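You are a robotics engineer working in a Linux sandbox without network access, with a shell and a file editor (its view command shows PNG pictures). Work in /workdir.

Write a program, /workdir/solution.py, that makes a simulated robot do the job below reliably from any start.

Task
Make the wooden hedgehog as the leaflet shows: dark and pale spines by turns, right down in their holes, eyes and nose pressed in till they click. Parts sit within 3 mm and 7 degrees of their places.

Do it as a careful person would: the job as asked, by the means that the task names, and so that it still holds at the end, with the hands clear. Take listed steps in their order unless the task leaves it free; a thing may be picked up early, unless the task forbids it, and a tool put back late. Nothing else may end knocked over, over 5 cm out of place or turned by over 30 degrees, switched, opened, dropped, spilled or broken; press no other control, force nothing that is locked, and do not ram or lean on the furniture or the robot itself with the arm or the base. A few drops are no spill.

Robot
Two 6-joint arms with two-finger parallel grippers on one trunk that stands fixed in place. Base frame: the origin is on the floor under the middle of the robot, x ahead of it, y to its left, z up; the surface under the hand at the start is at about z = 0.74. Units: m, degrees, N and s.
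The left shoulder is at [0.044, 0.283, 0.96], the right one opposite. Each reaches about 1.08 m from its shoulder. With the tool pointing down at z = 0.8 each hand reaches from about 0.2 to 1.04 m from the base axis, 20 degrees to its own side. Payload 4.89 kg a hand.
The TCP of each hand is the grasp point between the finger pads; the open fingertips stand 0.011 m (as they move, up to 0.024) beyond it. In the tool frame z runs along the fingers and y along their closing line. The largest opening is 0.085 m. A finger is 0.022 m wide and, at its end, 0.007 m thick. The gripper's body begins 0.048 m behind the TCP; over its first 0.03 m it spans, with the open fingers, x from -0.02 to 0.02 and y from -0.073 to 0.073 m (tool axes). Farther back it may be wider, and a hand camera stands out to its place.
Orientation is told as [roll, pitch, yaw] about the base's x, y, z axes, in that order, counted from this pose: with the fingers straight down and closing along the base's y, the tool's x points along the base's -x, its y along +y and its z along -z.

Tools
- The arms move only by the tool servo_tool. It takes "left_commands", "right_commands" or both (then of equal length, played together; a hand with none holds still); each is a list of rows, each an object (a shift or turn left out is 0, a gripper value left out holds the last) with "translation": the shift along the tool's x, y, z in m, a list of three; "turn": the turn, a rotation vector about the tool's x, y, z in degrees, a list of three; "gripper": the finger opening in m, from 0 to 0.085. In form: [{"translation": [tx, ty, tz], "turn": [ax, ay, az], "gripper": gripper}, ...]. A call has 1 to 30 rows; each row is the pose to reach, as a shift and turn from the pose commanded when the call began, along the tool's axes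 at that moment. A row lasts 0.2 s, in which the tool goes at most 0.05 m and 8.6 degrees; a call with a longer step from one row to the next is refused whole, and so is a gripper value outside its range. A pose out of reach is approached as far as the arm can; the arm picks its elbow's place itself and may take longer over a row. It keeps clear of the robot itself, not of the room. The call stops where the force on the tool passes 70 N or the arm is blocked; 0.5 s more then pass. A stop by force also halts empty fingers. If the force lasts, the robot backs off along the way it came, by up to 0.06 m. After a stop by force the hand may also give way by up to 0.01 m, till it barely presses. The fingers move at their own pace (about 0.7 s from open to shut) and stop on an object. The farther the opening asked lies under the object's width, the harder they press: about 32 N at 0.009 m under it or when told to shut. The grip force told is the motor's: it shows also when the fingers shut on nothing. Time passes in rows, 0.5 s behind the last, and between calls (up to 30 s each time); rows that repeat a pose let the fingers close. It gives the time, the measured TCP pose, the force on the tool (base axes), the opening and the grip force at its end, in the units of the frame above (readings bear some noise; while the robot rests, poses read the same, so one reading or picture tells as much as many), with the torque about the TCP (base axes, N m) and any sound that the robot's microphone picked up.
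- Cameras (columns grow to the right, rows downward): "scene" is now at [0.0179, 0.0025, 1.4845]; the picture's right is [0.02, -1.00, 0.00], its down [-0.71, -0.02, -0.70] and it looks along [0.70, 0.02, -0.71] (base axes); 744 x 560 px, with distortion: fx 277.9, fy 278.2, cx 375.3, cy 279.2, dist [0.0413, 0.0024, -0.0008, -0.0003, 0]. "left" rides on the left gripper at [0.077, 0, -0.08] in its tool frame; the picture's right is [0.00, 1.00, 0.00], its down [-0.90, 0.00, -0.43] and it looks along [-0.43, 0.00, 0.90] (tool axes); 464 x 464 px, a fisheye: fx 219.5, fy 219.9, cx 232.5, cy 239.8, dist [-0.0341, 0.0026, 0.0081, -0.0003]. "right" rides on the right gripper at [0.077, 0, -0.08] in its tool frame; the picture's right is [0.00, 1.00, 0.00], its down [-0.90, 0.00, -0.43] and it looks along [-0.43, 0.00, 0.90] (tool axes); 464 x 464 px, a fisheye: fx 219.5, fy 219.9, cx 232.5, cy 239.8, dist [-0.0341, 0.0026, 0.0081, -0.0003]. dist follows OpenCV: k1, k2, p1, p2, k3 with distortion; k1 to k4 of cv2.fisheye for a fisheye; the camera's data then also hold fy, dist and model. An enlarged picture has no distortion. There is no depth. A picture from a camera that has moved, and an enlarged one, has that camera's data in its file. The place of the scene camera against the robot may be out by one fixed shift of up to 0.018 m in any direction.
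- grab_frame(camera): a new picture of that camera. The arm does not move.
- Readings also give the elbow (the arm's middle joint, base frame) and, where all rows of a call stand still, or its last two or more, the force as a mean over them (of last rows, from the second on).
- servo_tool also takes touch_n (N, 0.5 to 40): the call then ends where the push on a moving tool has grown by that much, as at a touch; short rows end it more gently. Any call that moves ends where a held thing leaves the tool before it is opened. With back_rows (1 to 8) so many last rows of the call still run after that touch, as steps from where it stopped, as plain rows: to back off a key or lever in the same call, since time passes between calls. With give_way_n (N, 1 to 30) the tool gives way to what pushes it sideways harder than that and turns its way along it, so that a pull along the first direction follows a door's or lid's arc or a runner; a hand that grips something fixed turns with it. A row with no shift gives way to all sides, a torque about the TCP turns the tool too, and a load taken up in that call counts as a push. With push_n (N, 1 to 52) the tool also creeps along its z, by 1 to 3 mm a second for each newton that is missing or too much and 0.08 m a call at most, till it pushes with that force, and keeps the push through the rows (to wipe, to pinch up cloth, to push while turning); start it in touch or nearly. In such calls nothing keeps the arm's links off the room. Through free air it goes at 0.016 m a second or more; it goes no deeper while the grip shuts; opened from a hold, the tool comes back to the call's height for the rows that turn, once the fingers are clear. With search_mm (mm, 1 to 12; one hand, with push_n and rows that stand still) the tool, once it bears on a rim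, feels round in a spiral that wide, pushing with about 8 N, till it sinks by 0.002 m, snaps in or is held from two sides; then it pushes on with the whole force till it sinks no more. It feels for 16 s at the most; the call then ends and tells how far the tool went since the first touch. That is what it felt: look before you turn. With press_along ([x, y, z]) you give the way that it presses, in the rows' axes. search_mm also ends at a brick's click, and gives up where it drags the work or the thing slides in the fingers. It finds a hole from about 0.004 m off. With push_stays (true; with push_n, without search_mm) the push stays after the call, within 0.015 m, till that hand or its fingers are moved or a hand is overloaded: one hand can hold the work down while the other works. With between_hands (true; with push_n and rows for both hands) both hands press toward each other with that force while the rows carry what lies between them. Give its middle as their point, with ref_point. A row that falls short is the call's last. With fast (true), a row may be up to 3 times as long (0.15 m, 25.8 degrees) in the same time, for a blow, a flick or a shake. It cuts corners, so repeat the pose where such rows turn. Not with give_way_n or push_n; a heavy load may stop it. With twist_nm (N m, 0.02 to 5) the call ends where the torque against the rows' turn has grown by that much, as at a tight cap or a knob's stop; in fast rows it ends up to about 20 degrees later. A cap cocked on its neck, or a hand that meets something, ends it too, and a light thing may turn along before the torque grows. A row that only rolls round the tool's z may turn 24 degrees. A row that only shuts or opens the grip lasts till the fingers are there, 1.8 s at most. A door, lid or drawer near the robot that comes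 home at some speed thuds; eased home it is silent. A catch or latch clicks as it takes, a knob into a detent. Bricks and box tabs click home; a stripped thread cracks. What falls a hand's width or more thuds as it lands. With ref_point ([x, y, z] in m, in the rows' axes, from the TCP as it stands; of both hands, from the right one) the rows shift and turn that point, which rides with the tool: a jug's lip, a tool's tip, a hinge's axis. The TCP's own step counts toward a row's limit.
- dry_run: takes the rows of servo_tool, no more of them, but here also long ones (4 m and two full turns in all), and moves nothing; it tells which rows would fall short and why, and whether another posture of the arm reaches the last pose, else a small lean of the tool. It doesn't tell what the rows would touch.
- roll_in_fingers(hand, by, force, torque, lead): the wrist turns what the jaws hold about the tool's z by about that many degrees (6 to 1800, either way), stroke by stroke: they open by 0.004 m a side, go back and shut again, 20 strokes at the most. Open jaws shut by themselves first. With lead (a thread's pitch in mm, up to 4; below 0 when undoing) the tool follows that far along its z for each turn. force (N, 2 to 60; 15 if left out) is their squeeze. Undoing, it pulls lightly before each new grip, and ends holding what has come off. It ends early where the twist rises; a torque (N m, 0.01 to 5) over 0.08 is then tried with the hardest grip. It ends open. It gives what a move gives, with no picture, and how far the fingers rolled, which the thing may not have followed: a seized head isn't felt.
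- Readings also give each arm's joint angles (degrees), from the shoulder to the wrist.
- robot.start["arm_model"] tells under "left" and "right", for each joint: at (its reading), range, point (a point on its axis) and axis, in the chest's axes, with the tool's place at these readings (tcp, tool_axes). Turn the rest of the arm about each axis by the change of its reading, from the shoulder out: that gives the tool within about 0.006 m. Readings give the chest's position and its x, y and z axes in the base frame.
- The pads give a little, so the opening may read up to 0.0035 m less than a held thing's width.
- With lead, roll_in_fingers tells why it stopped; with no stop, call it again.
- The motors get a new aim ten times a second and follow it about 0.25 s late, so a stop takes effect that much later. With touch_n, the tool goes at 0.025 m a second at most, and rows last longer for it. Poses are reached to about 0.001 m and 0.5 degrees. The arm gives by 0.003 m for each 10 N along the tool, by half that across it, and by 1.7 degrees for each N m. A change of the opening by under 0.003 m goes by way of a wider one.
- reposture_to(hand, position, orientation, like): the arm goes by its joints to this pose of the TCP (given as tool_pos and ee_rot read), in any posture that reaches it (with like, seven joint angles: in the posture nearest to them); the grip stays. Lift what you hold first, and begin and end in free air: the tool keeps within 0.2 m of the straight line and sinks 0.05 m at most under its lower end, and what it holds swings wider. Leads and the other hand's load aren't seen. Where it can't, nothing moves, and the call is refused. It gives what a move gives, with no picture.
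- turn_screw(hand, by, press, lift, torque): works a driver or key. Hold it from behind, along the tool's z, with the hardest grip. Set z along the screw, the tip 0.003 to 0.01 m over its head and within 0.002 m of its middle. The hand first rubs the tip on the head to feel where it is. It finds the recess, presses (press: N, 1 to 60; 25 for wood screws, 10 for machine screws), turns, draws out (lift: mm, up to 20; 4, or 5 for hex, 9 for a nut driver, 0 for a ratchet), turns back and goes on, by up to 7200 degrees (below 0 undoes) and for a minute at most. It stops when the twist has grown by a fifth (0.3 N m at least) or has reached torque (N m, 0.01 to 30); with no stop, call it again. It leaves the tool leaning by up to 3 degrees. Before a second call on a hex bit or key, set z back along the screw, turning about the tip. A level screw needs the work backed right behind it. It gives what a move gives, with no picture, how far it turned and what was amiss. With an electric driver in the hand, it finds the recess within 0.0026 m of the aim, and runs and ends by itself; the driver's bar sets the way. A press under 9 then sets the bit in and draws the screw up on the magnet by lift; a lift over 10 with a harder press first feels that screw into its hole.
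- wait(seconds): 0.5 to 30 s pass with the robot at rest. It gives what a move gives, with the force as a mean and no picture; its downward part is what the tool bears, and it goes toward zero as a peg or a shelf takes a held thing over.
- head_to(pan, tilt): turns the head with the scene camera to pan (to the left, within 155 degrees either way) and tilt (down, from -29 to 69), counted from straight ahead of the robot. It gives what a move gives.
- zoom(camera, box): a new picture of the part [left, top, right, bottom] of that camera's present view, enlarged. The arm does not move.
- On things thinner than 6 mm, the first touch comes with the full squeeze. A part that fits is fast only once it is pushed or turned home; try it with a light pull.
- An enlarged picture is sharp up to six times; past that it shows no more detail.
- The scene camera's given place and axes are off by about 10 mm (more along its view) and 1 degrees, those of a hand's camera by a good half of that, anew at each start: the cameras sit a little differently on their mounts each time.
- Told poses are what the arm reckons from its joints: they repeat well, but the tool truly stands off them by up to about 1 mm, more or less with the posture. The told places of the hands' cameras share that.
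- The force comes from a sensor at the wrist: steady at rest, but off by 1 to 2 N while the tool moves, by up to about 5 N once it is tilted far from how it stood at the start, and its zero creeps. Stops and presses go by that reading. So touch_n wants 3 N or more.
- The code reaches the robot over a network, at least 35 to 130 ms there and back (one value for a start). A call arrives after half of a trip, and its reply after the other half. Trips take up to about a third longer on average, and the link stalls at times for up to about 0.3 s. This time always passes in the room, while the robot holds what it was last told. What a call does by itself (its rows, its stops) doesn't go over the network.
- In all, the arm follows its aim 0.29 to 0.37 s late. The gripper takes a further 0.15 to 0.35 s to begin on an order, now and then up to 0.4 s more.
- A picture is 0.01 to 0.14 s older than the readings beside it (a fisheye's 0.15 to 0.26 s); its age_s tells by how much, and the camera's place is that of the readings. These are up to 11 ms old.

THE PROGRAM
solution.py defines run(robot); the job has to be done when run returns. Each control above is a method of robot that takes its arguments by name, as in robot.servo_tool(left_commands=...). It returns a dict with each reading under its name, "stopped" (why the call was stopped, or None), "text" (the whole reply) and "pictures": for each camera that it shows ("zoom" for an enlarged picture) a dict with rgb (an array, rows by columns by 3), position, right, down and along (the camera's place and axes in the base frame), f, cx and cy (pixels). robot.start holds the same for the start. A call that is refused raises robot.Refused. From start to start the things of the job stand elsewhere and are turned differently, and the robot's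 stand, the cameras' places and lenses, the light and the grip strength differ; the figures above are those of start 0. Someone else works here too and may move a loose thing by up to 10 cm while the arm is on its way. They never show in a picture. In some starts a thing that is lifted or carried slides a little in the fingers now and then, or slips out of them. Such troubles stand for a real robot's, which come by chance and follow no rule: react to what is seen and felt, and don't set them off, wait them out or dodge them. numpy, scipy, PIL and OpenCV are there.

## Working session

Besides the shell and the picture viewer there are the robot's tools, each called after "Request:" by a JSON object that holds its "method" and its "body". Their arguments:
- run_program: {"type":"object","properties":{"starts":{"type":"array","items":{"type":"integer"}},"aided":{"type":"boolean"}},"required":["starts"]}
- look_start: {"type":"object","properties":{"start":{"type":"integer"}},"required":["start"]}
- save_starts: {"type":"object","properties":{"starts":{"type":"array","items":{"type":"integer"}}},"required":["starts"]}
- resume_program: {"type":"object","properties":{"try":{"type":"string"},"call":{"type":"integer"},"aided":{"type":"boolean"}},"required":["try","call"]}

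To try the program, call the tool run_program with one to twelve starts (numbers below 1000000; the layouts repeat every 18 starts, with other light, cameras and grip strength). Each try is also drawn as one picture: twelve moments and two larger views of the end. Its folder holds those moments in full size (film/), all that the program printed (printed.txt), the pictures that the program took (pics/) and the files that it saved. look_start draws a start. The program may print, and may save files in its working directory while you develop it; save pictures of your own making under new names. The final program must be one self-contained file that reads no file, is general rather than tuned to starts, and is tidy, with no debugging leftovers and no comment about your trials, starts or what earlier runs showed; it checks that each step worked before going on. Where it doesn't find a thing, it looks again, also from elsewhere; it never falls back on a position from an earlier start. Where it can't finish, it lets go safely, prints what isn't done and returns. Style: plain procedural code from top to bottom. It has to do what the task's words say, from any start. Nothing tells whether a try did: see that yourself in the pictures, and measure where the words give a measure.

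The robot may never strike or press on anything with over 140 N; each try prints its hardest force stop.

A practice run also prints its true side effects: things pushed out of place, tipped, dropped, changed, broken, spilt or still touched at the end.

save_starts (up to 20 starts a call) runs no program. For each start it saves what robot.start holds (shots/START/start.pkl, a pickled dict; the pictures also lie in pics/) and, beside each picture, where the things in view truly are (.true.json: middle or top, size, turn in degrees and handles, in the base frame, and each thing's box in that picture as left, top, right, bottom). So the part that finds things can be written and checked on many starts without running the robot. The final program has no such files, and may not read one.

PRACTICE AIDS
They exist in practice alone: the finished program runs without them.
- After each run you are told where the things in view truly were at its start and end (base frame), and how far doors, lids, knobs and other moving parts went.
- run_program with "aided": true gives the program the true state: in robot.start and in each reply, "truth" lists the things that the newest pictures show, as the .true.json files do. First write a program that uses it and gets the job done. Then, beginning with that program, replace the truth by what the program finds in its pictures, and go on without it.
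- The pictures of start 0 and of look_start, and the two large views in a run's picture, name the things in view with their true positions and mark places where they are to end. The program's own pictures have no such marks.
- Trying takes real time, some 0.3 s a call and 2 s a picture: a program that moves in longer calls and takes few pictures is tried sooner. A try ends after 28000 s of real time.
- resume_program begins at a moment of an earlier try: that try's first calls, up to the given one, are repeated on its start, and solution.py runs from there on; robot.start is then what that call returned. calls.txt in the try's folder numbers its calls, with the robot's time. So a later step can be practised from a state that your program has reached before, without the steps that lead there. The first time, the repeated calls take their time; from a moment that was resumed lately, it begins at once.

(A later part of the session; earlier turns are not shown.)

View /tmp/m.png

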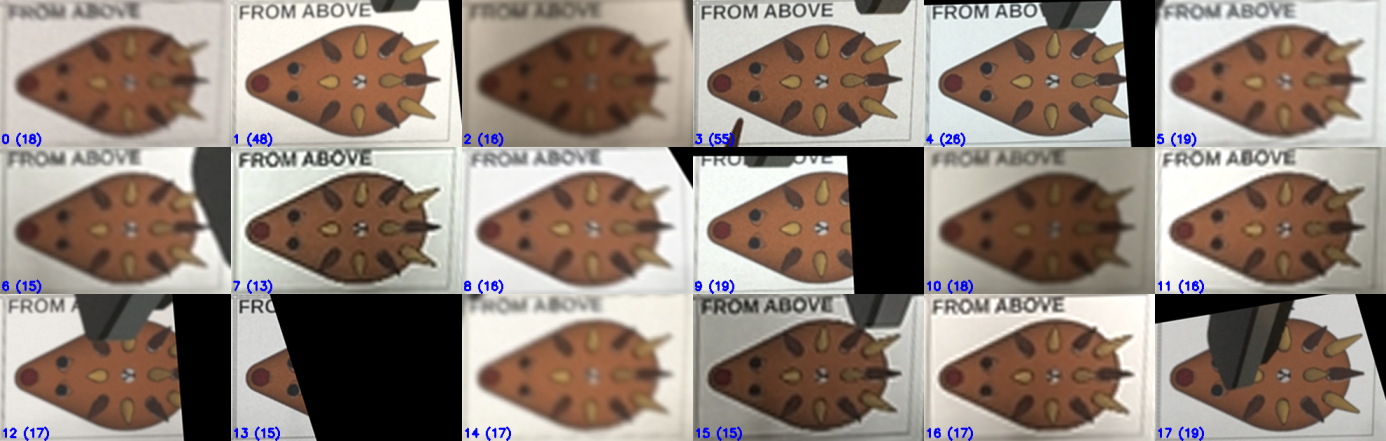

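```bash
cd /workdir && sed -n 1,520p solution.py
```

```text
"""Builds the wooden hedgehog: eyes, nose, then the spines row by row from the front.

Lengths are in mm and angles in degrees. Places are in base axes, with z counted from the mat.
A part's place is its foot (the end that goes into a hole) and its axis (from the foot outward).
"""
import heapq
from functools import cache
from itertools import chain, product
from types import SimpleNamespace

import cv2
import numpy as np
from scipy.ndimage import gaussian_filter1d
from scipy.optimize import least_squares
from scipy.spatial.transform import Rotation

# ---------------------------------------------------------------- the robot

HANDS = ("left", "right")
SIDE = {"left": 1, "right": -1}
OTHER = {"left": "right", "right": "left"}
UP = np.array([0.0, 0.0, 1.0])
FINGERS_DOWN = np.diag([-1.0, 1.0, -1.0])
TABLE_HEIGHT = 740.0
ARM_ROOT = np.array([60.0, 420.0, 220.0])
ARM_LENGTH, ARM_OFFSET, WRIST_OFFSET, HAND_LENGTH = 817.0, 134.0, 100.0, 241.7
FINGERTIP = 24.0
FINGER_LINK = 58.0
PALM = [(-20, 20), (-45, 45), (-75, -53)]
WIDE_OPEN = 85.0
PICK_GAP, NARROW_GAP = 10.0, 4.5  # how much wider than a part the fingers open
PAD_GIVE = 0.1  # mm for each newton on the fingertips
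CALIBRATION_VIEWS = [(330, -20, 0, 20), (200, 70, 28, 22), (170, -20, -20, 12), (180, -110, 28, 26)]
CHECKING_VIEWS = [(0, 25), (-65, -22), (0, -22), (65, -22)]
SURVEY_SPOTS = [(780.0, 120.0), (760.0, -20.0), (720.0, 260.0)]
PARKING = np.array([560.0, 380.0, 270.0])
WATCH_POST = np.array([-50.0, 290.0, 235.0])  # from the body
WATCH_YAW, WATCH_PITCH = -80.0, -40.0

# ---------------------------------------------------------------- the kit

# The body is the hull of two ellipsoids (centre, half axes); its snout points along its -x.
BODY_LUMPS = np.array([[[22.07, 0, 14.11], [59.96, 49.92, 45.41]],
                       [[-67.78, 0, 13.83], [13.41, 13.16, 12.39]]])

CROWN = np.array([22.0, 0.0, 59.3])

# The leaflet's steps: the part, the middle of its hole's rim, the hole's lean back and sideways.
STEPS = [
    ("eye", (-38.38, 12.59, 34.74), 0, 0),
    ("eye", (-38.38, -12.59, 34.74), 0, 0),
    ("nose", (-68.43, 0, 24.01), 0, 0),
    ("pale", (-2.03, 0, 54.78), -12.1, 0),
    ("dark", (-0.92, 22.48, 49.71), -12.1, 14.4),
    ("dark", (-0.92, -22.48, 49.71), -12.1, -14.4),
    ("dark", (20.9, 0, 58.64), 1.5, 0),
    ("pale", (20.69, 25.93, 51.88), 1.5, 15.8),
    ("pale", (20.69, -25.93, 51.88), 1.5, -15.8),
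    ("pale", (43.75, 0, 55.4), 14.8, 0),
    ("dark", (42.01, 25.14, 49.12), 14.8, 16.2),
    ("dark", (42.01, -25.14, 49.12), 14.8, -16.2),
    ("dark", (63.52, 0, 45.46), 27.4, 0),
    ("pale", (61.22, 20.41, 41.55), 27.4, 15.5),
    ("pale", (61.22, -20.41, 41.55), 27.4, -15.5),
]
KINDS = [kind for kind, *_ in STEPS]
RIMS = np.array([rim for _, rim, *_ in STEPS])
HOLE_SLOPES = np.array([(*np.tan(np.radians(lean)), 1) for _, _, *lean in STEPS])
NOSE_STEP = KINDS.index("nose")

# A spine's radius along its length, from the foot.
SPINE_PROFILE = np.array([(0, 2.9), (1.2, 4), (19, 4), (19.1, 4.8), (20.5, 6), (30, 6),
                          (35.5, 5.65), (48, 4.5), (60.6, 3.1), (75.6, 1.45), (76.5, 0.8)])
SPINE_LENGTH = 76.5
EDGE_SHADE = 0.1  # a round part's edge shows this much within its true outline
SPINES = ("dark", "pale")
COUNT = {"eye": 2, "nose": 1, "dark": 6, "pale": 6}
STEM_RADIUS = 3.0
RADIUS = {"eye": 6.0, "nose": 8.0, "dark": 6.0, "pale": 6.0}
DARK_RADIUS = {"eye": 5.5, "nose": 7.7}  # a glass bead's very rim mirrors what is behind it
THICKEST_AT = {"eye": 14.0, "nose": 17.0, "dark": 28.0, "pale": 28.0}
HOLE_RADIUS = {"eye": 3.2, "nose": 3.2, "dark": 4.13, "pale": 4.13}
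HOLE_DEPTH = {"eye": 7.7, "nose": 7.2, "dark": 13.8, "pale": 13.8}
CLEAR_RISE = {"eye": 35, "nose": 35, "dark": 82, "pale": 82}
ENTRY_DEPTH = 4.0
REST_GAP = 4.0

RACK_HALF = np.array([85.0, 42.0])
RACK_HEIGHT = 20.0
RACK_BED = 18.0  # what is put on a rack bears at this height
SLOT_DEPTH = 14.0
RACK_SLOTS = [(x, y, RACK_BED - SLOT_DEPTH) for x in (-18.5, 23.5, 65.5) for y in (-20.0, 20.0)]
CLUTTER_HEIGHT = 85.0
UNSEEN = 0.35  # how likely a hidden pixel is taken to show what is sought
MAP_PITCH = 4
MAP_XS, MAP_YS = np.arange(480, 1100, MAP_PITCH), np.arange(-560, 560, MAP_PITCH)

# What the program knows at the moment; begin() tells what is in it.
world = SimpleNamespace()


# ---------------------------------------------------------------- geometry

def length(v):
    return np.linalg.norm(v, axis=-1)


def unit(v):
    v = np.asarray(v, float)
    return v / np.maximum(length(v), 1e-9)[..., None]


def turn(vector):
    return Rotation.from_rotvec(np.array(vector, float), degrees=True).as_matrix()


def spin(yaw):
    cos, sin = np.cos(np.radians(yaw)), np.sin(np.radians(yaw))
    return np.array([[cos, -sin, 0], [sin, cos, 0], [0, 0, 1]])


def turn_vector(matrix):
    return Rotation.from_matrix(matrix).as_rotvec(degrees=True)


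def angle_between(a, b):
    return np.degrees(np.arctan2(length(np.cross(a, b)), np.sum(a * b, axis=-1)))


def swing(a, b):
    """The smallest turn that takes direction a to direction b."""
    return turn(unit(np.cross(a, b)) * angle_between(a, b)[..., None])


def wrap(angle):
    return (angle + 180) % 360 - 180


def ring(axis, count):
    """Directions all round an axis."""
    first = unit(np.cross(axis, [0, 1, 0] if abs(axis[1]) < 0.9 else [1, 0, 0]))
    angles = np.arange(count)[:, None] * 2 * np.pi / count
    return np.cos(angles) * first + np.sin(angles) * np.cross(axis, first)


def grid(*axes):
    return np.stack(np.meshgrid(*axes, indexing="ij"), -1).reshape(-1, len(axes)).astype(float)


def placed(pose, points):
    """Points of a thing that stands at pose = (x, y, z, yaw), in base axes."""
    return pose[:3] + np.asarray(points, float) @ spin(pose[3]).T


def tool_axes(yaw, pitch=0.0):
    return spin(yaw) @ turn([0, pitch, 0]) @ FINGERS_DOWN


def hand_for(point):
    return "left" if point[1] > 0 else "right"


def wrist_yaw(hand, axes):
    """How far the tool is rolled about its own z, counted within the wrist's range."""
    upright = axes @ FINGERS_DOWN
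    yaw = np.degrees(np.arctan2(upright[..., 1, 0] - upright[..., 0, 1],
                                upright[..., 0, 0] + upright[..., 1, 1]))
    return wrap(yaw + 20 * SIDE[hand]) - 20 * SIDE[hand]


def spare_reach(hand, tcp, axes):
    """How much farther the arm could stretch at these poses; below zero where it cannot go."""
    side = SIDE[hand]
    wrist = tcp - axes[..., 2] * HAND_LENGTH - ARM_ROOT * [1, side, 1]
    heading = (np.arctan2(wrist[..., 1], wrist[..., 0])
               + side * np.arcsin(ARM_OFFSET / np.maximum(length(wrist[..., :2]), ARM_OFFSET)))
    across = np.stack([-np.sin(heading), np.cos(heading), 0 * heading], -1)
    link = unit(np.cross(axes[..., 2], across))
    spare = ARM_LENGTH - length(wrist + side * ARM_OFFSET * across - WRIST_OFFSET * link)
    roll = angle_between(link, -axes[..., 0])
    bend = abs(angle_between(across, axes[..., 2]) - 90)
    twist = abs(wrist_yaw(hand, axes) + 20 * side)
    return np.where((roll < 155) & (twist < 150) & (bend < 62), spare, -100.0)


def hole_place(step, body):
    """The rim's middle and the axis of a step's hole."""
    return placed(body, RIMS[step]), unit(HOLE_SLOPES[step]) @ spin(body[3]).T


def make_part(kind, foot, axis):
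    return SimpleNamespace(kind=kind, foot=np.array(foot, float), axis=unit(axis))


def middle_of(part):
    return part.foot + part.axis * THICKEST_AT[part.kind]


def part_around(kind, middle, axis):
    return make_part(kind, middle - unit(axis) * THICKEST_AT[kind], axis)


def lying_part(kind, spot, heading):
    """A part as it rests on a level spot, its top toward a level direction."""
    slope = 0 if kind in SPINES else (RADIUS[kind] - STEM_RADIUS) / THICKEST_AT[kind]
    return part_around(kind, spot + UP * RADIUS[kind], heading + UP * slope)


def seated_part(step, body):
    rim, axis = hole_place(step, body)
    return make_part(KINDS[step], rim - axis * HOLE_DEPTH[KINDS[step]], axis)


def known_parts():
    return world.parts + [seated_part(step, world.body) for step in world.filled]


def body_extreme(normals):
    """The body's outermost point in each direction, in its own axes."""
    back, snout = (centre + normals * half ** 2 / length(normals * half)[..., None]
                   for centre, half in BODY_LUMPS)
    return np.where(np.sum((back - snout) * normals, -1, keepdims=True) > 0, back, snout)


@cache
def body_outline():
    corners = body_extreme(ring(UP, 24))
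    return np.concatenate([corners + (np.roll(corners, 1, axis=0) - corners) * share for share in np.arange(5) / 5])


@cache
def body_skin():
    """Points all over the body's upper side, in its own axes."""
    count = np.arange(260)
    height = (count + 0.5) / len(count)
    flat = np.sqrt(1 - height ** 2)
    dome = np.c_[flat * np.cos(count * 2.4), flat * np.sin(count * 2.4), height]
    points = [BODY_LUMPS[0, 0] + dome * BODY_LUMPS[0, 1], BODY_LUMPS[1, 0] + dome[::9] * BODY_LUMPS[1, 1]]
    arch = np.linspace(0, np.pi, 13)
    normals = np.c_[np.full(13, -0.43), np.cos(arch), np.sin(arch)]
    back, snout = (centre + normals * half ** 2 / length(normals * half)[:, None] for centre, half in BODY_LUMPS)
    points += [back + (snout - back) * share for share in np.linspace(0.1, 0.9, 10)]
    return np.concatenate(points)


def balls(points, radius):
    return np.c_[points, np.broadcast_to(radius, len(points))]


def part_balls(part):
    """A part as a row of balls (x, y, z, radius)."""
    if part.kind in SPINES:
        stations = np.linspace(4, SPINE_LENGTH - 1.5, 16)
        radii = np.interp(stations, *SPINE_PROFILE.T)
    else:
        stations = np.array([STEM_RADIUS, THICKEST_AT[part.kind]])
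        radii = [STEM_RADIUS, RADIUS[part.kind]]
    return balls(part.foot + stations[:, None] * part.axis, radii)


def rack_balls(rack):
    top = grid(np.linspace(-1, 1, 25), np.linspace(-1, 1, 13), [1]) * [*RACK_HALF - 0.5, RACK_HEIGHT - 1]
    return balls(placed(rack, top), 1.0)


def body_balls(body, steps):
    return np.concatenate([balls(placed(body, body_skin()), 0.5)]
                          + [part_balls(seated_part(step, body)) for step in steps])


def map_cell(points):
    return (points[..., 1::-1] - [MAP_YS[0], MAP_XS[0]]) / MAP_PITCH


def room_on_mat(points):
    """How far points lie within the mat's edges."""
    return np.minimum(points[..., :2] - world.mat_from, world.mat_to - points[..., :2]).min(-1)


def surroundings(without=None):
    """Everything on the mat but the hedgehog, as balls (x, y, z, radius)."""
    return np.concatenate([world.clutter] + [rack_balls(rack) for rack in world.racks.values()]
                          + [part_balls(part) for part in world.parts if part is not without])


def obstacles(without=None, without_step=None):
    if world.body is None:
        return surroundings(without)
    steps = [step for step in world.filled if step != without_step]
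    return np.concatenate([surroundings(without), body_balls(world.body, steps)])


def fingertip_at(opening):
    """How far beyond the TCP the fingertips stand; they draw back as they open."""
    return FINGERTIP - FINGER_LINK + np.sqrt(FINGER_LINK ** 2 - (opening / 2 - 5) ** 2)


def gripper_boxes(opening):
    """The hand as boxes (x, |y| and z ranges in tool axes), for fingers that open this far."""
    half = opening / 2
    tip = fingertip_at(opening)
    return np.array([
        [(-11, 11), (half - 5, half + 7.5), (tip - 38, min(tip + 1, FINGERTIP))],
        [(-7.5, 7.5), (half - 5, half + 14), (tip - 42, tip - 5.5)],
        [(-14, 14), (0, half + 19), (-50, tip - 39)],
        [(-14, 14), (0, half + 35), (-50, tip - 44)],
        [(-19.5, 19.5), (0, half + 15), (-70, tip - 48)],
        [(-14, 14), (0, half + 44), (-70, tip - 54)],
        [(-20, 20), (0, 73), (-100, -45)],
        [(-42, 42), (0, 45), (-150, -85)],
        [(52, 103), (0, 24), (-125, -75)],
        [(-60, -30), (0, 24), (-128, -77)],
        [(-52, 52), (0, 52), (-300, -150)],
    ], np.float32)


def clearance(tcp, axes, opening, things, within=200):
    """The hand's least distance from the things and the mat, for each of many poses."""
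    boxes = gripper_boxes(opening)
    spans = boxes.copy()
    spans[:, 1, 0] = -boxes[:, 1, 1]
    least = 3 * (tcp[:, 2] + (spans * axes[:, None, 2, :, None]).min(3).sum(2).min(1))
    middle = tcp[:, :2].mean(0)
    things = things[length(things[:, :2] - middle) < within + length(tcp[:, :2] - middle).max()]
    if len(things):
        x, y, z = ((things[:, :3] - tcp[:, None]) @ axes).astype(np.float32).transpose(2, 0, 1).copy()
        squares = np.inf
        for box in boxes:
            squares = np.minimum(squares, sum((v - v.clip(*span)) ** 2 for v, span in zip((x, abs(y), z), box)))
        least = np.minimum(least, (np.sqrt(squares) - things[:, 3]).min(1))
    return least


# ---------------------------------------------------------------- choosing grasps
# A grasp is a part's place in the tool's axes.

EASY_MERIT = 28.0


def grip_span(grasp):
    """From where to where a part takes up the closing line between the pads."""
    x, y, _, radius = part_balls(grasp).T
    between = abs(x) < max(12, abs(x).min() + 1)
    return (y - radius)[between].min(), (y + radius)[between].max()


def grip_width(grasp):
    return np.ptp(grip_span(grasp))


def opening_for(grasp, gap=NARROW_GAP):
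    return min(grip_width(grasp) + gap, WIDE_OPEN)


def make_grasp(kind, lean, offset, bite, twist=0, along=0):
    """A grasp in which the part's foot leans toward the hand camera by `lean`, turned by `twist`.

    Its thickest place, or one `along` from it, is `offset` off the pads' middle and `bite` within their tips."""
    axis = spin(twist) @ turn([0, lean, 0]) @ -UP
    grasp = part_around(kind, [offset, 0, 0] - axis * along, axis)
    grasp.foot += [0, -np.mean(grip_span(grasp)), fingertip_at(grip_width(grasp)) - bite]
    return grasp


def is_lying(part):
    return part.axis[2] < 0.7


def is_on_its_head(part):
    return part.axis[2] < -0.99


def grasps_for(part, target):
    """Ways to hold a part on its way to a place, each with what speaks against it."""
    kind = part.kind
    if is_on_its_head(part):
        return [(make_grasp(kind, lean, offset, 3.5), 0)
                for lean in (135, 160, 180, -160, -135) for offset in (-7.5, 7.5)]
    if is_lying(target) and kind in SPINES:
        across = [(make_grasp(kind, lean, 0, 4.5, along=along), abs(along) / 10)
                  for lean in (40, 60, 75, 90, -90, -105, -120, -140) for along in (0, -18, -30, 22, 44)]
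        by_the_ends = [(make_grasp(kind, 90, offset, 4.5, side * (90 - skew)), 8 + abs(offset + skew) / 3)
                       for side in (1, -1) for offset, skew in ((0, 0), (7, 0), (-7, 0), (7, 7), (-7, -7))]
        return across + by_the_ends
    if is_lying(target):
        return [(make_grasp(kind, lean, offset, 4.5, twist), abs(twist) / 10 + abs(offset) / 5)
                for lean in (75, -75) for twist in (0, 25, -25, 90) for offset in (-7, 0, 7)]
    if is_lying(part):
        leans, alongs = ((35, 42, 50, 58), (0, 5.5)) if kind in SPINES else ((22, 28, 34, 40), (0,))
        return [(make_grasp(kind, lean, -7.5, 3.5, along=along), along / 4) for lean in leans for along in alongs]
    offsets, bites = ((-5, 0, 5), (2.5, 0)) if kind in SPINES else ((-8, -6, 0, 6, 8), (4, 3))
    return [(make_grasp(kind, lean, offset, bite),
             abs(lean - 5) / 20 + abs(offset) / 10 + 4 * (abs(offset) > 6) + (bite < bites[0]))
            for lean in (0, 10, 20, 30) for offset in offsets for bite in bites]


def frame_of(axis):
    level = unit(np.cross(UP, axis)) if abs(axis[2]) < 0.999 else np.array([0.0, 1.0, 0.0])
    return np.c_[axis, unit(np.cross(np.cross(axis, level), axis)), unit(np.cross(axis, level))]


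def poses_round(grasp, place):
    """Tool poses, all round the part's axis, that bring a part held like this to that place."""
    axes = turn(np.arange(0, 360, 5)[:, None] * place.axis) @ frame_of(place.axis) @ frame_of(grasp.axis).T
    return place.foot - axes @ grasp.foot, axes


def way_out(place):
    """Standing parts are drawn out along their axis, lying ones are lifted."""
    return UP if is_lying(place) else place.axis


def best_pose(hand, grasp, place, opening, things):
    """The best of those poses, with its merit; a merit below zero means that none will do."""
    tcp, axes = poses_round(grasp, place)
    out = way_out(place)
    spare = np.minimum(spare_reach(hand, tcp, axes), spare_reach(hand, tcp + CLEAR_RISE[place.kind] * out, axes))
    tilt = angle_between(axes[:, :, 2], -UP)
    usable = (spare > 6) & (tilt < 58)
    if is_lying(place):
        usable &= abs(axes[:, 2, 1]) < 0.2
    if not usable.any():
        return SimpleNamespace(merit=-100.0)
    tcp, axes, spare, tilt = tcp[usable], axes[usable], spare[usable], tilt[usable]
    room = np.minimum(clearance(tcp, axes, opening, things), clearance(tcp + 18 * out, axes, opening, things))
    comfort = (np.minimum(spare, 40) / 20 - 4 * np.exp(-spare / 8) - tilt / 40
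               - (abs(wrist_yaw(hand, axes) + 20 * SIDE[hand]) / 100) ** 2)
    merit = np.where(room > 0.5, 16 + comfort - 10 * np.exp(-np.maximum(room - 0.5, 0) / 2), room - 1)
    best = merit.argmax()
    return SimpleNamespace(tcp=tcp[best], axes=axes[best], opening=opening, merit=merit[best])


def best_pick(hand, grasp, part, things):
    """The best pose for taking a part; the fingers open less where nothing else will do."""
    pose = best_pose(hand, grasp, part, opening_for(grasp, PICK_GAP), things)
    if -10 < pose.merit < 0:
        pose = best_pose(hand, grasp, part, opening_for(grasp), things)
        pose.merit /= 3
    return pose


def choose_plan(parts, targets, moving=None):
    """The best part, place, hand, grasp and picking pose for bringing one of the parts to one of the places.

    `moving` is a part that will be out of the way by then. After setbacks, other plans get a chance."""
    plans = []
    for part, target, hand in product(parts, targets, HANDS):
        things = obstacles(moving or part)
        for grasp, drawback in grasps_for(part, target):
            pick = best_pick(hand, grasp, part, things)
            put = best_pose(hand, grasp, target, opening_for(grasp), things) if pick.merit > 0 else pick
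            if put.merit > 0:
                merit = put.merit + pick.merit - drawback + 0.7 * (hand == hand_for(part.foot))
                plans.append(SimpleNamespace(part=part, target=target, hand=hand, grasp=grasp,
                                             pick=pick, put=put, merit=merit))
    return max(plans, key=lambda plan: plan.merit + world.chance.normal(0, 1.5 * world.setbacks), default=None)


def free_spots():
    """A few spots on the mat with much room around them, where the hands reach well."""
    middle = np.mean(list(world.racks.values()), axis=0)[:3] - [100, 0, 0]
    spots = middle + grid(np.arange(-120, 130, 20), np.arange(-360, 370, 20), [0])
    room = np.minimum(length(spots[:, None, :2] - obstacles()[:, :2]).min(1), room_on_mat(spots) + 5)
    merit = np.minimum(room, 65) - length(spots - middle) / 25
    chosen = []
    for _ in range(3):
        chosen.append(spots[merit.argmax()])
        merit[length(spots - chosen[-1]) < 120] = -999
    return chosen


def standing_places(kind):
    """Places for a part to stand: a spine in an empty slot of its rack, a bead on a free spot."""
    feet = placed(world.racks[kind], RACK_SLOTS) if kind in SPINES else free_spots()
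    return [make_part(kind, foot, UP) for foot in feet if all(length(foot - part.foot) > 10 for part in world.parts)]


def resting_places(kind):
    """Places for a part to lie, a little over the free spots."""
    return [lying_part(kind, spot + UP * REST_GAP, heading) for spot in free_spots() for heading in ring(UP, 8)]


def letting_go_place(part, place):
    """Where a part is let go to end up at a place: a bead on its head is left aslant, and tips over."""
    if is_on_its_head(part) and is_lying(place):
        return part_around(part.kind, middle_of(place), place.axis * [1, 1, 0] - UP)
    return place


def next_moves(parts, entry):
    """Plans that go straight to a hole, then such as stand a part up or lay it down where it can go on."""
    yield choose_plan(parts, [entry])
    part, targets = parts[0], [entry]
    for places in (standing_places(part.kind), resting_places(part.kind)):
        onward = sorted(filter(None, (choose_plan([place], targets, moving=part) for place in places)),
                        key=lambda plan: length(plan.part.foot - part.foot) / 150 - plan.merit)
        stopovers = [plan.part for plan in onward[:4]]
        for stopover in stopovers:
            yield choose_plan([part], [letting_go_place(part, stopover)])
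        targets += stopovers[:2]


def plan_toward(stock, entry, choosy):
    """The next move toward filling a hole; parts that lie astray are used up first.

    When choosy, it rather takes a lying part by an easy detour than by a cramped straight way."""
    standing = [part for part in stock if not is_lying(part)]
    groups = [[part] for part in stock if is_lying(part)] + [standing[:2], standing[2:]]
    for parts in filter(None, groups):
        cramped = []
        for plan in filter(None, next_moves(parts, entry)):
            if plan.merit > EASY_MERIT or not (choosy and is_lying(plan.part)):
                return plan
            cramped.append(plan)
        if cramped:
            return max(cramped, key=lambda plan: plan.merit)
    return None


def entry_place(step):
```

```bash
cd /workdir && sed -n 520,1010p solution.py
```

```text
def entry_place(step):
    """Where a part is let go: a spine right down in its hole, a bead with its stem begun."""
    part = seated_part(step, world.body)
    if part.kind not in SPINES:
        part.foot += UP * (HOLE_DEPTH[part.kind] - ENTRY_DEPTH)
    return part


# ---------------------------------------------------------------- moving

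def tool_pose(hand):
    tcp = np.array(world.reading[hand + "_tool_pos"]) * 1000 - world.origin[hand]
    axes = Rotation.from_euler("xyz", world.reading[hand + "_ee_rot"], degrees=True).as_matrix()
    return tcp, axes @ FINGERS_DOWN


def opening_of(hand):
    return world.reading[hand + "_grip_width"] * 1000


def force_on(hand):
    return np.array(world.reading[hand + "_ft_force"])


def servo(hand, rows, **options):
    """Plays rows, counts the beads that are heard to click in or pop out, and tells of any stop."""
    try:
        world.reading = world.robot.servo_tool(**{hand + "_commands": rows}, **options)
    except world.robot.Refused as refusal:
        return f"refused: {refusal}"
    heard = " ".join(line for line in world.reading["text"].splitlines() if line.startswith("heard"))
    world.clicks += heard.count("snap") + heard.count("click") - heard.count("pop")
    return world.reading["stopped"]


def set_fingers(hand, opening):
    servo(hand, [{"gripper": opening / 1000}])


def poses_between(hand, start, end, step):
    """Evenly spaced poses up to the end; the wrist rolls the way that its range allows."""
    yaws = [wrist_yaw(hand, axes) for _, axes in (start, end)]
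    tilts = [turn_vector(swing(-UP, axes[:, 2])) for _, axes in (start, end)]
    angle = abs(yaws[1] - yaws[0]) + length(tilts[1] - tilts[0])
    count = int(max(length(end[0] - start[0]) / step, angle / 8)) + 1
    return [(start[0] + (end[0] - start[0]) * share,
             turn(tilts[0] + (tilts[1] - tilts[0]) * share) @ tool_axes(yaws[0] + (yaws[1] - yaws[0]) * share))
            for share in np.arange(1, count + 1) / count]


def aimed_pose(hand):
    """The pose that the arm was last told: rows count from it, not from where the tool is."""
    return world.aim[hand].tcp - world.origin[hand], world.aim[hand].axes


def note_aim(hand, tcp, axes, doubt):
    """Notes the arm's aim, drawn toward the measured pose as far as it is in doubt (0 to 1)."""
    place, true_axes = tool_pose(hand)
    aim = world.aim[hand]
    aim.tcp = tcp + (place - tcp) * doubt + world.origin[hand]
    aim.axes = turn(turn_vector(true_axes @ axes.T) * doubt) @ axes
    if doubt:
        aim.doubt = max(doubt / (1 + doubt), 0.1)


def move(hand, stops, step=40.0, opening=None, touch=None):
    """Goes through poses (tcp, axes), and tells why it was stopped, if it was."""
    path = [aimed_pose(hand)]
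    for stop in stops:
        path += poses_between(hand, path[-1], stop, step)
    path = path[1:] + ([] if touch else path[-1:])
    options = {"touch_n": touch} if touch else {}
    fingers = {} if opening is None else {"gripper": opening / 1000}
    while path:
        tcp, axes = aimed_pose(hand)
        leg, path = path[:30], path[30:]
        rows = [{"translation": ((place - tcp) @ axes / 1000).tolist(),
                 "turn": turn_vector(axes.T @ aim).tolist(), **fingers} for place, aim in leg]
        stopped = servo(hand, rows, **options)
        if not stopped and length(tool_pose(hand)[0] - leg[-1][0]) > (15 if touch else 3):
            stopped = "the arm fell short"
        note_aim(hand, *leg[-1], 1 if stopped else 0 if touch else world.aim[hand].doubt)
        if stopped:
            return stopped
    return None


def shift(hand, by, **options):
    tcp, axes = aimed_pose(hand)
    return move(hand, [(tcp + by, axes)], **options)


def in_room(grasp, tcp, axes):
    """The place of a part that is held like this by a tool at that pose."""
    return make_part(grasp.kind, tcp + axes @ grasp.foot, axes @ grasp.axis)


def in_tool(part, tcp, axes):
    return make_part(part.kind, (part.foot - tcp) @ axes, part.axis @ axes)


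def room_along(hand, start, end, opening, things):
    """The least distance that the hand and its load keep from the things on a straight way."""
    tcp, axes = map(np.array, zip(start, *poses_between(hand, start, end, 12.0)))
    room = clearance(tcp, axes, opening, things).min()
    if world.held[hand]:
        load = part_balls(world.held[hand])[:8:2]
        places = (tcp[:, None] + load[:, :3] @ axes.transpose(0, 2, 1)).reshape(-1, 1, 3)
        room = min(room, (length(places - things[:, :3]) - things[:, 3]).min(initial=99) - 7)
    return room


def go_over(hand, tcp, axes, opening=None):
    """Goes to a pose over whatever is in the way."""
    here, here_axes = aimed_pose(hand)
    things = obstacles()
    widest = max(opening_of(hand), opening or 0)
    for height in np.arange(min(here[2], tcp[2], 250), 270, 15):
        way = [(np.r_[here[:2], max(here[2], height)], here_axes), (np.r_[tcp[:2], max(tcp[2], height)], axes)]
        if room_along(hand, *way, widest, things) > 12:
            break
    return move(hand, way + [(tcp, axes)], opening=opening)


def parking_pose(hand):
    return PARKING * [1, SIDE[hand], 1], FINGERS_DOWN


def watching_pose(hand):
    """A pose well beside the body, with the hand's camera turned to it."""
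    return world.body[:3] + WATCH_POST * [1, SIDE[hand], 1], tool_axes(WATCH_YAW * SIDE[hand], WATCH_PITCH)


def is_at(hand, pose):
    return length(tool_pose(hand)[0] - pose[0]) < 30


def wait_at(hand, pose):
    if not is_at(hand, pose):
        go_over(hand, *pose, opening=WIDE_OPEN)


def travel(hand, tcp, axes, opening=None):
    """Goes to a pose, after the other hand has made way: to watch if there is room, else to park."""
    other = OTHER[hand]
    pose = parking_pose(other)
    if len(world.calibrated) == 2:
        post, post_axes = watching_pose(other)
        watcher = balls(post - np.arange(30, 400, 50)[:, None] * post_axes[:, 2], 65)
        if SIDE[other] * (post - tcp)[1] > 150 and clearance(tcp[None], axes[None], WIDE_OPEN, watcher, 999)[0] > 20:
            pose = post, post_axes
    wait_at(other, pose)
    return go_over(hand, tcp, axes, opening)


# ---------------------------------------------------------------- pictures

def read_mount(hand):
    """Where the hand's camera is said to sit on the tool."""
    lens = world.robot.start["pictures"][hand]
    tcp, axes = tool_pose(hand)
    place = (np.array(lens["position"]) * 1000 - world.origin[hand] - tcp) @ axes
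    return SimpleNamespace(lens=lens, place=place, axes=axes.T @ np.c_[lens["right"], lens["down"], lens["along"]],
                           error=np.zeros(6), mat_colour=np.log([118, 144, 126]))


def camera_of(view, nudge=0.0):
    """The true place and axes of the camera that took a view."""
    error = world.camera[view.hand].error + view.nudge + nudge
    return view.place - world.origin[view.hand] + view.axes @ error[:3], view.axes @ turn(error[3:])


def project(view, points, nudge=0.0):
    place, axes = camera_of(view, nudge)
    local = (points - place) @ axes
    return view.centre + view.f * local[..., :2] / np.maximum(local[..., 2:], 1.0)


def ray_through(view, pixels):
    place, axes = camera_of(view)
    return place, unit((pixels - view.centre) / view.f @ axes[:, :2].T + axes[:, 2])


def on_plane(view, pixels, height):
    place, direction = ray_through(view, pixels)
    return place + direction * ((height - place[2]) / direction[..., 2])[..., None]


def pixels_per_mm(view, point):
    place, axes = camera_of(view)
    return view.f / ((point - place) @ axes[:, 2])


def look_up(image, pixels, outside=0):
    column, row = np.moveaxis(np.rint(pixels).astype(int), -1, 0)
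    inside = (column >= 0) & (row >= 0) & (column < image.shape[1]) & (row < image.shape[0])
    return np.where(inside, image[row * inside, column * inside], outside)


def paint(view, image, cloud, value):
    """Fills the part of a picture that a convex cloud of points takes up."""
    cv2.fillConvexPoly(image, cv2.convexHull(np.rint(project(view, cloud)).astype(np.int32)), value)


def blot_out(view, hand):
    """Marks where a hand's fingers and palm hide the view."""
    tcp, axes = tool_pose(hand)
    half = opening_of(hand) / 2
    paint(view, view.clear, tcp + grid(*PALM) @ axes.T, 0)
    for (x, y, z), side in product(gripper_boxes(2 * half)[:7], (-1, 1)):
        paint(view, view.clear, tcp + grid(x, [side * (half - 0.8), side * (y[1] + 1)], z) @ axes.T, 0)


def make_view(hand, picture, target):
    """A picture with its camera, its colours told against the mat's, and where the fingers hide it."""
    view = SimpleNamespace(hand=hand, target=target, nudge=np.zeros(6), f=picture["f"],
                           centre=np.array([picture["cx"], picture["cy"]]),
                           place=np.array(picture["position"]) * 1000,
                           axes=np.c_[picture["right"], picture["down"], picture["along"]],
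                           rgb=cv2.GaussianBlur(picture["rgb"].astype(np.float32), (0, 0), 0.8))
    colours = np.log(view.rgb + 8)
    greenish = (colours @ [-1, 2, -1] > 0.25) & (colours @ [0, 1, -1] > 0)
    if greenish.mean() > 0.1:
        world.camera[hand].mat_colour = np.median(colours[greenish], axis=0)
    red, green, blue = (colours - world.camera[hand].mat_colour).astype(np.float32).transpose(2, 0, 1).copy()
    view.warmth, view.yellow, view.light = red - green, green - blue, green
    view.clear = np.zeros(green.shape, np.uint8)
    view.clear[2:-2, 2:-2] = 1
    blot_out(view, hand)
    return view


def take_view(hand, centre, radius):
    """An enlarged picture of what lies within a radius of a point."""
    camera = world.camera[hand]
    tcp, axes = tool_pose(hand)
    sight = centre - tcp - axes @ camera.place
    local = (sight + radius * ring(unit(sight), 16)) @ axes @ camera.axes - camera.error[:3]
    angle = np.radians(angle_between(local, UP))[:, None]
    angle = angle * np.polyval([*camera.lens["dist"][::-1], 1], angle ** 2)
    rim = [camera.lens["cx"], camera.lens["cy"]] + camera.lens["f"] * angle * unit(local[:, :2])
    size = camera.lens["rgb"].shape[0]
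    half = int(np.clip(np.ptp(rim, axis=0).max() / 2, 39, 0.4 * size))
    column, row = (int(v) for v in np.clip((rim.min(0) + rim.max(0)) / 2, half, size - half))
    reply = world.robot.zoom(camera=hand, box=[column - half, row - half, column + half, row + half])
    return make_view(hand, reply["pictures"]["zoom"], centre)


def sight_line(bearing):
    return np.array([-np.sin(np.radians(bearing)), 0, np.cos(np.radians(bearing))])


def look_at(hand, point, radius, distance, yaw=0.0, pitch=0.0, bearing=15.0, opening=WIDE_OPEN):
    """Brings the camera to see a point `bearing` off the fingers' direction, and takes a view."""
    sight = sight_line(bearing)
    outward = unit(np.cross(point - ARM_ROOT * [1, SIDE[hand], 1], UP))
    for lean in range(0, 50, 5):
        axes = turn(outward * lean) @ tool_axes(yaw, pitch)
        tcp = point - axes @ (sight * distance + world.camera[hand].place)
        while clearance(tcp[None], axes[None], WIDE_OPEN, obstacles())[0] < 15:
            tcp = tcp - axes @ sight * 15
        if spare_reach(hand, tcp, axes) > 15:
            break
    travel(hand, tcp, axes, opening=None if world.held[hand] else opening)
    return take_view(hand, point, radius)


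# ---------------------------------------------------------------- fitting shapes to pictures
# A shape is a list of convex pieces. Each is a cloud of points, with the change of colour
# that is expected outward across its outline (None for any change).

FROM_WOOD_TO_MAT = np.array([-2.0, 2.0, 0.0])
OUT_OF_A_HOLE = np.array([1.0, 0.0, 0.0])
OFF_A_BEAD = np.array([0.0, 1.0, 0.0])


def contour(pixels, cloud, spacing):
    """Points of a convex cloud along its outline in a picture, and the outline's normals there."""
    order = cv2.convexHull(pixels.astype(np.float32), returnPoints=False)[:, 0]
    following = np.roll(order, -1)
    sides = pixels[following] - pixels[order]
    corners = np.r_[0, np.cumsum(length(sides))]
    stations = np.linspace(0, corners[-1], int(np.clip(corners[-1] / spacing, 20, 160)), endpoint=False)
    side = np.searchsorted(corners, stations, "right") - 1
    share = ((stations - corners[side]) / length(sides)[side])[:, None]
    points = cloud[order[side]] * (1 - share) + cloud[following[side]] * share
    return points, unit(sides[side])[:, ::-1] * [1, -1]


def hidden(place, points, blockers):
    """Which points lie behind one of these balls, seen from a place."""
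    towards = blockers[:, :3] - place
    along = unit(points - place) @ towards.T
    near = length(towards) ** 2 - along ** 2 < (blockers[:, 3] + 1) ** 2
    return (near & (along < length(points - place)[:, None] + 3)).any(1)


def edge_strength(view, pixels, normals, change, offsets):
    """From 0 to 1, how clearly an edge crosses each normal at each offset."""
    places = pixels[:, None] + normals[:, None] * offsets[:, None]
    beside = (normals[:, ::-1] * [1.5, -1.5])[:, None]
    colours = sum(cv2.remap(view.rgb, (places + k * beside).astype(np.float32), None, cv2.INTER_CUBIC,
                            borderMode=cv2.BORDER_REPLICATE) for k in (-1, 0, 1)) / 3
    level = gaussian_filter1d(colours.mean(2), 8, axis=1)[..., None] + 25
    slope = np.gradient(colours, offsets, axis=1) / level
    if change is None:
        slope = length(slope * 2 - slope.mean(2, keepdims=True) * 1.5)
    else:
        slope = np.maximum(slope @ change, 0)
    peak = np.zeros(slope.shape, bool)
    peak[:, 1:-1] = (slope[:, 1:-1] > slope[:, :-2]) & (slope[:, 1:-1] >= slope[:, 2:])
    return peak * np.clip((slope - 0.008) / (slope + 0.02), 0, 1)


def best_amounts(strength, offsets, rates, drift):
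    """How much of each way to move lays most outline points on edges.

    A point moves by rates @ amounts; drift is what has been used of each way already."""
    chance = np.random.default_rng(0)
    boldness = np.linspace(0, 1.3, 1200)[:, None] ** 0.4
    count, ways = rates.shape
    amounts = np.zeros(ways)
    width = offsets[-1] / 2
    while width > 0.7:
        blur = np.exp(-0.5 * ((offsets[:, None] - offsets) / max(width / 4, 0.8)) ** 2).astype(np.float32)
        reward = np.pad(np.sqrt(strength ** 2 @ blur ** 2), ((0, 0), (1, 1)))
        spread = np.linalg.inv(np.eye(ways) + rates.T @ rates / (count * width ** 2))
        guesses = amounts + chance.multivariate_normal(np.zeros(ways), spread, len(boldness)) * boldness
        columns = np.rint((guesses @ rates.T - offsets[0]) / (offsets[1] - offsets[0])).clip(-1, len(offsets)) + 1
        scores = reward[np.arange(count), columns.astype(int)].sum(1) - 0.5 * length(guesses + drift) ** 2
        amounts = guesses[scores.argmax()]
        width *= 0.6
    for width in (1.5, 1.2, 1.0, 0.8, 0.8, 0.8):
        pull = strength * np.exp(-0.5 * ((offsets - (rates @ amounts)[:, None]) / width) ** 2)
        weight = pull.sum(1) / (pull.sum(1) + 0.2)
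        aims = pull @ offsets / (pull.sum(1) + 1e-9)
        amounts = np.linalg.solve(rates.T * weight @ rates + 2 * np.eye(ways), rates.T @ (weight * aims) - 2 * drift)
    on_edge = (strength * (abs(offsets - (rates @ amounts)[:, None]) < 1.5)).max(1)
    return amounts, np.minimum(on_edge / 0.4, 1)


def moved(points, pivot, motion):
    return pivot + motion[:3] + (points - pivot) @ turn(motion[3:6]).T


def fit_shape(views, shape, pivot, ways, reaches, blockers, solid=False):
    """Moves a shape till its outline lies on the views' edges.

    Each row of `ways` is a likely motion: a shift, a turn about the pivot and a nudge of the camera.
    Gives the motion, and for each piece how well the points of its visible outline lie on edges."""
    amounts = np.zeros(len(ways))
    for reach in reaches:
        reach = max(4, round(reach * max(pixels_per_mm(view, pivot) for view in views)))
        offsets = np.arange(-reach, reach + 0.1, 0.5)
        motion = amounts @ ways
        strengths, rates, owners = [], [], []
        for view in views:
            flat = [project(view, moved(cloud, pivot, motion), motion[6:]) for cloud, _ in shape]
            for index, (cloud, change) in enumerate(shape):
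                points, normals = contour(flat[index], cloud, 4)
                pixels, *others = (project(view, moved(points, pivot, varied), varied[6:])
                                   for varied in [motion, *(motion + ways / 50)])
                seen = look_up(view.clear, pixels) > 0
                seen &= ~hidden(camera_of(view)[0], moved(points, pivot, motion), blockers)
                if solid:
                    hull = cv2.convexHull(flat[1 - index].astype(np.float32))
                    seen &= [cv2.pointPolygonTest(hull, tuple(pixel), True) < -1 for pixel in pixels]
                strengths.append(edge_strength(view, pixels, normals, change, offsets)[seen])
                rates.append(50 * np.sum((others - pixels) * normals, axis=2).T[seen])
                owners += [index] * seen.sum()
        if len(owners) < 10:
            return amounts @ ways, [np.zeros(0)] * len(shape)
        step, on_edge = best_amounts(np.concatenate(strengths), offsets, np.concatenate(rates), amounts)
        amounts = amounts + step
    return amounts @ ways, [on_edge[np.equal(owners, index)] for index in range(len(shape))]


def share_on_edges(pieces):
    points = np.concatenate(pieces)
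    return points.sum() / (len(points) + 3)


def ways_to_move(shifts=(), turns=(), camera=()):
    return np.array([np.r_[v, np.zeros(9)] for v in shifts] + [np.r_[0, 0, 0, v, np.zeros(6)] for v in turns]
                    + [np.r_[np.zeros(6), v] for v in camera])


def globe(count):
    height = np.linspace(-1, 1, count)
    angle = np.arange(count) * np.pi * (3 - np.sqrt(5))
    return np.c_[np.sqrt(1 - height ** 2) * np.cos(angle), np.sqrt(1 - height ** 2) * np.sin(angle), height]


@cache
def body_cloud():
    cloud = np.concatenate([centre + globe(count) * half for (centre, half), count in zip(BODY_LUMPS, (5000, 1000))])
    return cloud[cloud[:, 2] > 0]


def rack_cloud():
    return grid((-1, 1), (-1, 1), (0, 1)) * [*RACK_HALF, RACK_HEIGHT]


def body_shape(body):
    """The body's outline and its empty holes."""
    shape = [(placed(body, body_cloud()), FROM_WOOD_TO_MAT)]
    for step, kind in enumerate(KINDS):
        if step not in world.filled:
            rim, axis = hole_place(step, body)
            shape.append((rim + HOLE_RADIUS[kind] * ring(axis, 48), OUT_OF_A_HOLE))
    return shape


def part_shape(part):
    """The tenon or stem, and the head."""
    def turned(profile):
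        return np.concatenate([part.foot + part.axis * station + radius * ring(part.axis, 36)
                               for station, radius in profile])
    if part.kind in SPINES:
        outline = SPINE_PROFILE - [0, EDGE_SHADE]
        return [(turned(outline[:3]), None), (turned(outline[3:]), None)]
    return [(turned([(0, STEM_RADIUS - 0.5), (0.5, STEM_RADIUS), (10, STEM_RADIUS)]), None),
            (middle_of(part) + DARK_RADIUS[part.kind] * globe(1000), OFF_A_BEAD)]


def blockers_for(hand, skip_step=None, skip_part=None, load=True, body=None):
    """The parts that may hide something from a hand's camera, as balls."""
    body = world.body if body is None else body
    parts = [seated_part(step, body) for step in world.filled if step != skip_step]
    parts += [part for part in world.parts if part is not skip_part]
    if load and world.held[hand]:
        parts.append(in_room(world.held[hand], *tool_pose(hand)))
    return np.concatenate([np.zeros((0, 4))] + [part_balls(part) for part in parts])


def fit_body(views, body, slack, height_slack=0.7, camera=()):
    """The body's pose near a guess, how well it fits (0 to 1), and the nudge that the camera wants."""
    pivot = placed(body, [10, 0, 40])
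    ways = ways_to_move(np.diag([slack, slack, height_slack]), [UP * slack], camera)
    blockers = blockers_for(views[0].hand, body=body)
    motion, pieces = fit_shape(views, body_shape(body), pivot, ways, (2 * slack, 1.2, 0.6), blockers)
    return np.r_[moved(body[:3], pivot, motion), body[3] + motion[5]], share_on_edges(pieces), motion[6:]


def fit_part(views, part, ways, reach, blockers, pivot=None):
    """A part's place near a guess, and how well its tenon and its head fit (0 to 1)."""
    pivot = middle_of(part) if pivot is None else pivot
    motion, pieces = fit_shape(views, part_shape(part), pivot, ways, (reach, reach / 2, 0.8), blockers, solid=True)
    found = make_part(part.kind, moved(part.foot, pivot, motion), turn(motion[3:6]) @ part.axis)
    return found, share_on_edges(pieces[:1]), share_on_edges(pieces[1:])


def fit_ball(views, bead, shifts, blockers):
    """A bead's place near a guess, told by its ball alone, and how well that fits (0 to 1)."""
    reaches = (2 * length(shifts).max(), 1.5, 0.8)
    motion, pieces = fit_shape(views, part_shape(bead)[1:], bead.foot, ways_to_move(shifts), reaches, blockers)
    return make_part(bead.kind, bead.foot + motion[:3], bead.axis), share_on_edges(pieces)


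def search_on_mat(view, cloud, warmth, centre, span, yaws):
    """Where a wooden thing of this shape and warmth lies with mat all round it, and how well (0 to 1)."""
    wood = np.exp(-0.5 * ((view.warmth - warmth) / 0.17) ** 2)
    mat = np.clip((0.3 - view.warmth) / 0.2, 0, 1)
    inner, outer = (np.where(view.clear, image, 0.5) for image in (wood, 0.7 * mat + 0.3 * (1 - wood)))
    best = (-1.0, None)
    for pitch in (9.0, 3.0, 1.0):
        steps = np.arange(-span, span + 0.1, pitch)
        shifts = grid(steps, steps, [0])[:, None]
        best = (-1.0, None)
        for yaw in yaws:
            points = placed(np.r_[centre[:2], 0, yaw], cloud)
            scale = pixels_per_mm(view, points.mean(0))
            points, normals = contour(project(view, points), points, 12 * scale)
            pixels = project(view, points + shifts)
            margin = normals * scale * (2 + pitch / 2)
            inside = (look_up(inner, pixels - margin, 0.4).mean(1)
                      + look_up(inner, (pixels + pixels.mean(1, keepdims=True)) / 2, 0.4).mean(1)) / 2
            scores = inside * look_up(outer, pixels + margin, 0.4).mean(1)
            if scores.max() > best[0]:
                best = (scores.max(), np.r_[centre[:2] + shifts[scores.argmax(), 0, :2], 0, yaw])
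        centre, span, yaws = best[1], 4 * pitch / 3, best[1][3] + np.arange(-3, 4) * pitch / 2
    return best[1], best[0]


# ---------------------------------------------------------------- finding things

def wide_views(hand):
    """Views of the table from high up, from one place after another."""
    for x, y in SURVEY_SPOTS:
        yield look_at(hand, np.array([x, y * SIDE[hand], 0]), 290, 400)
```

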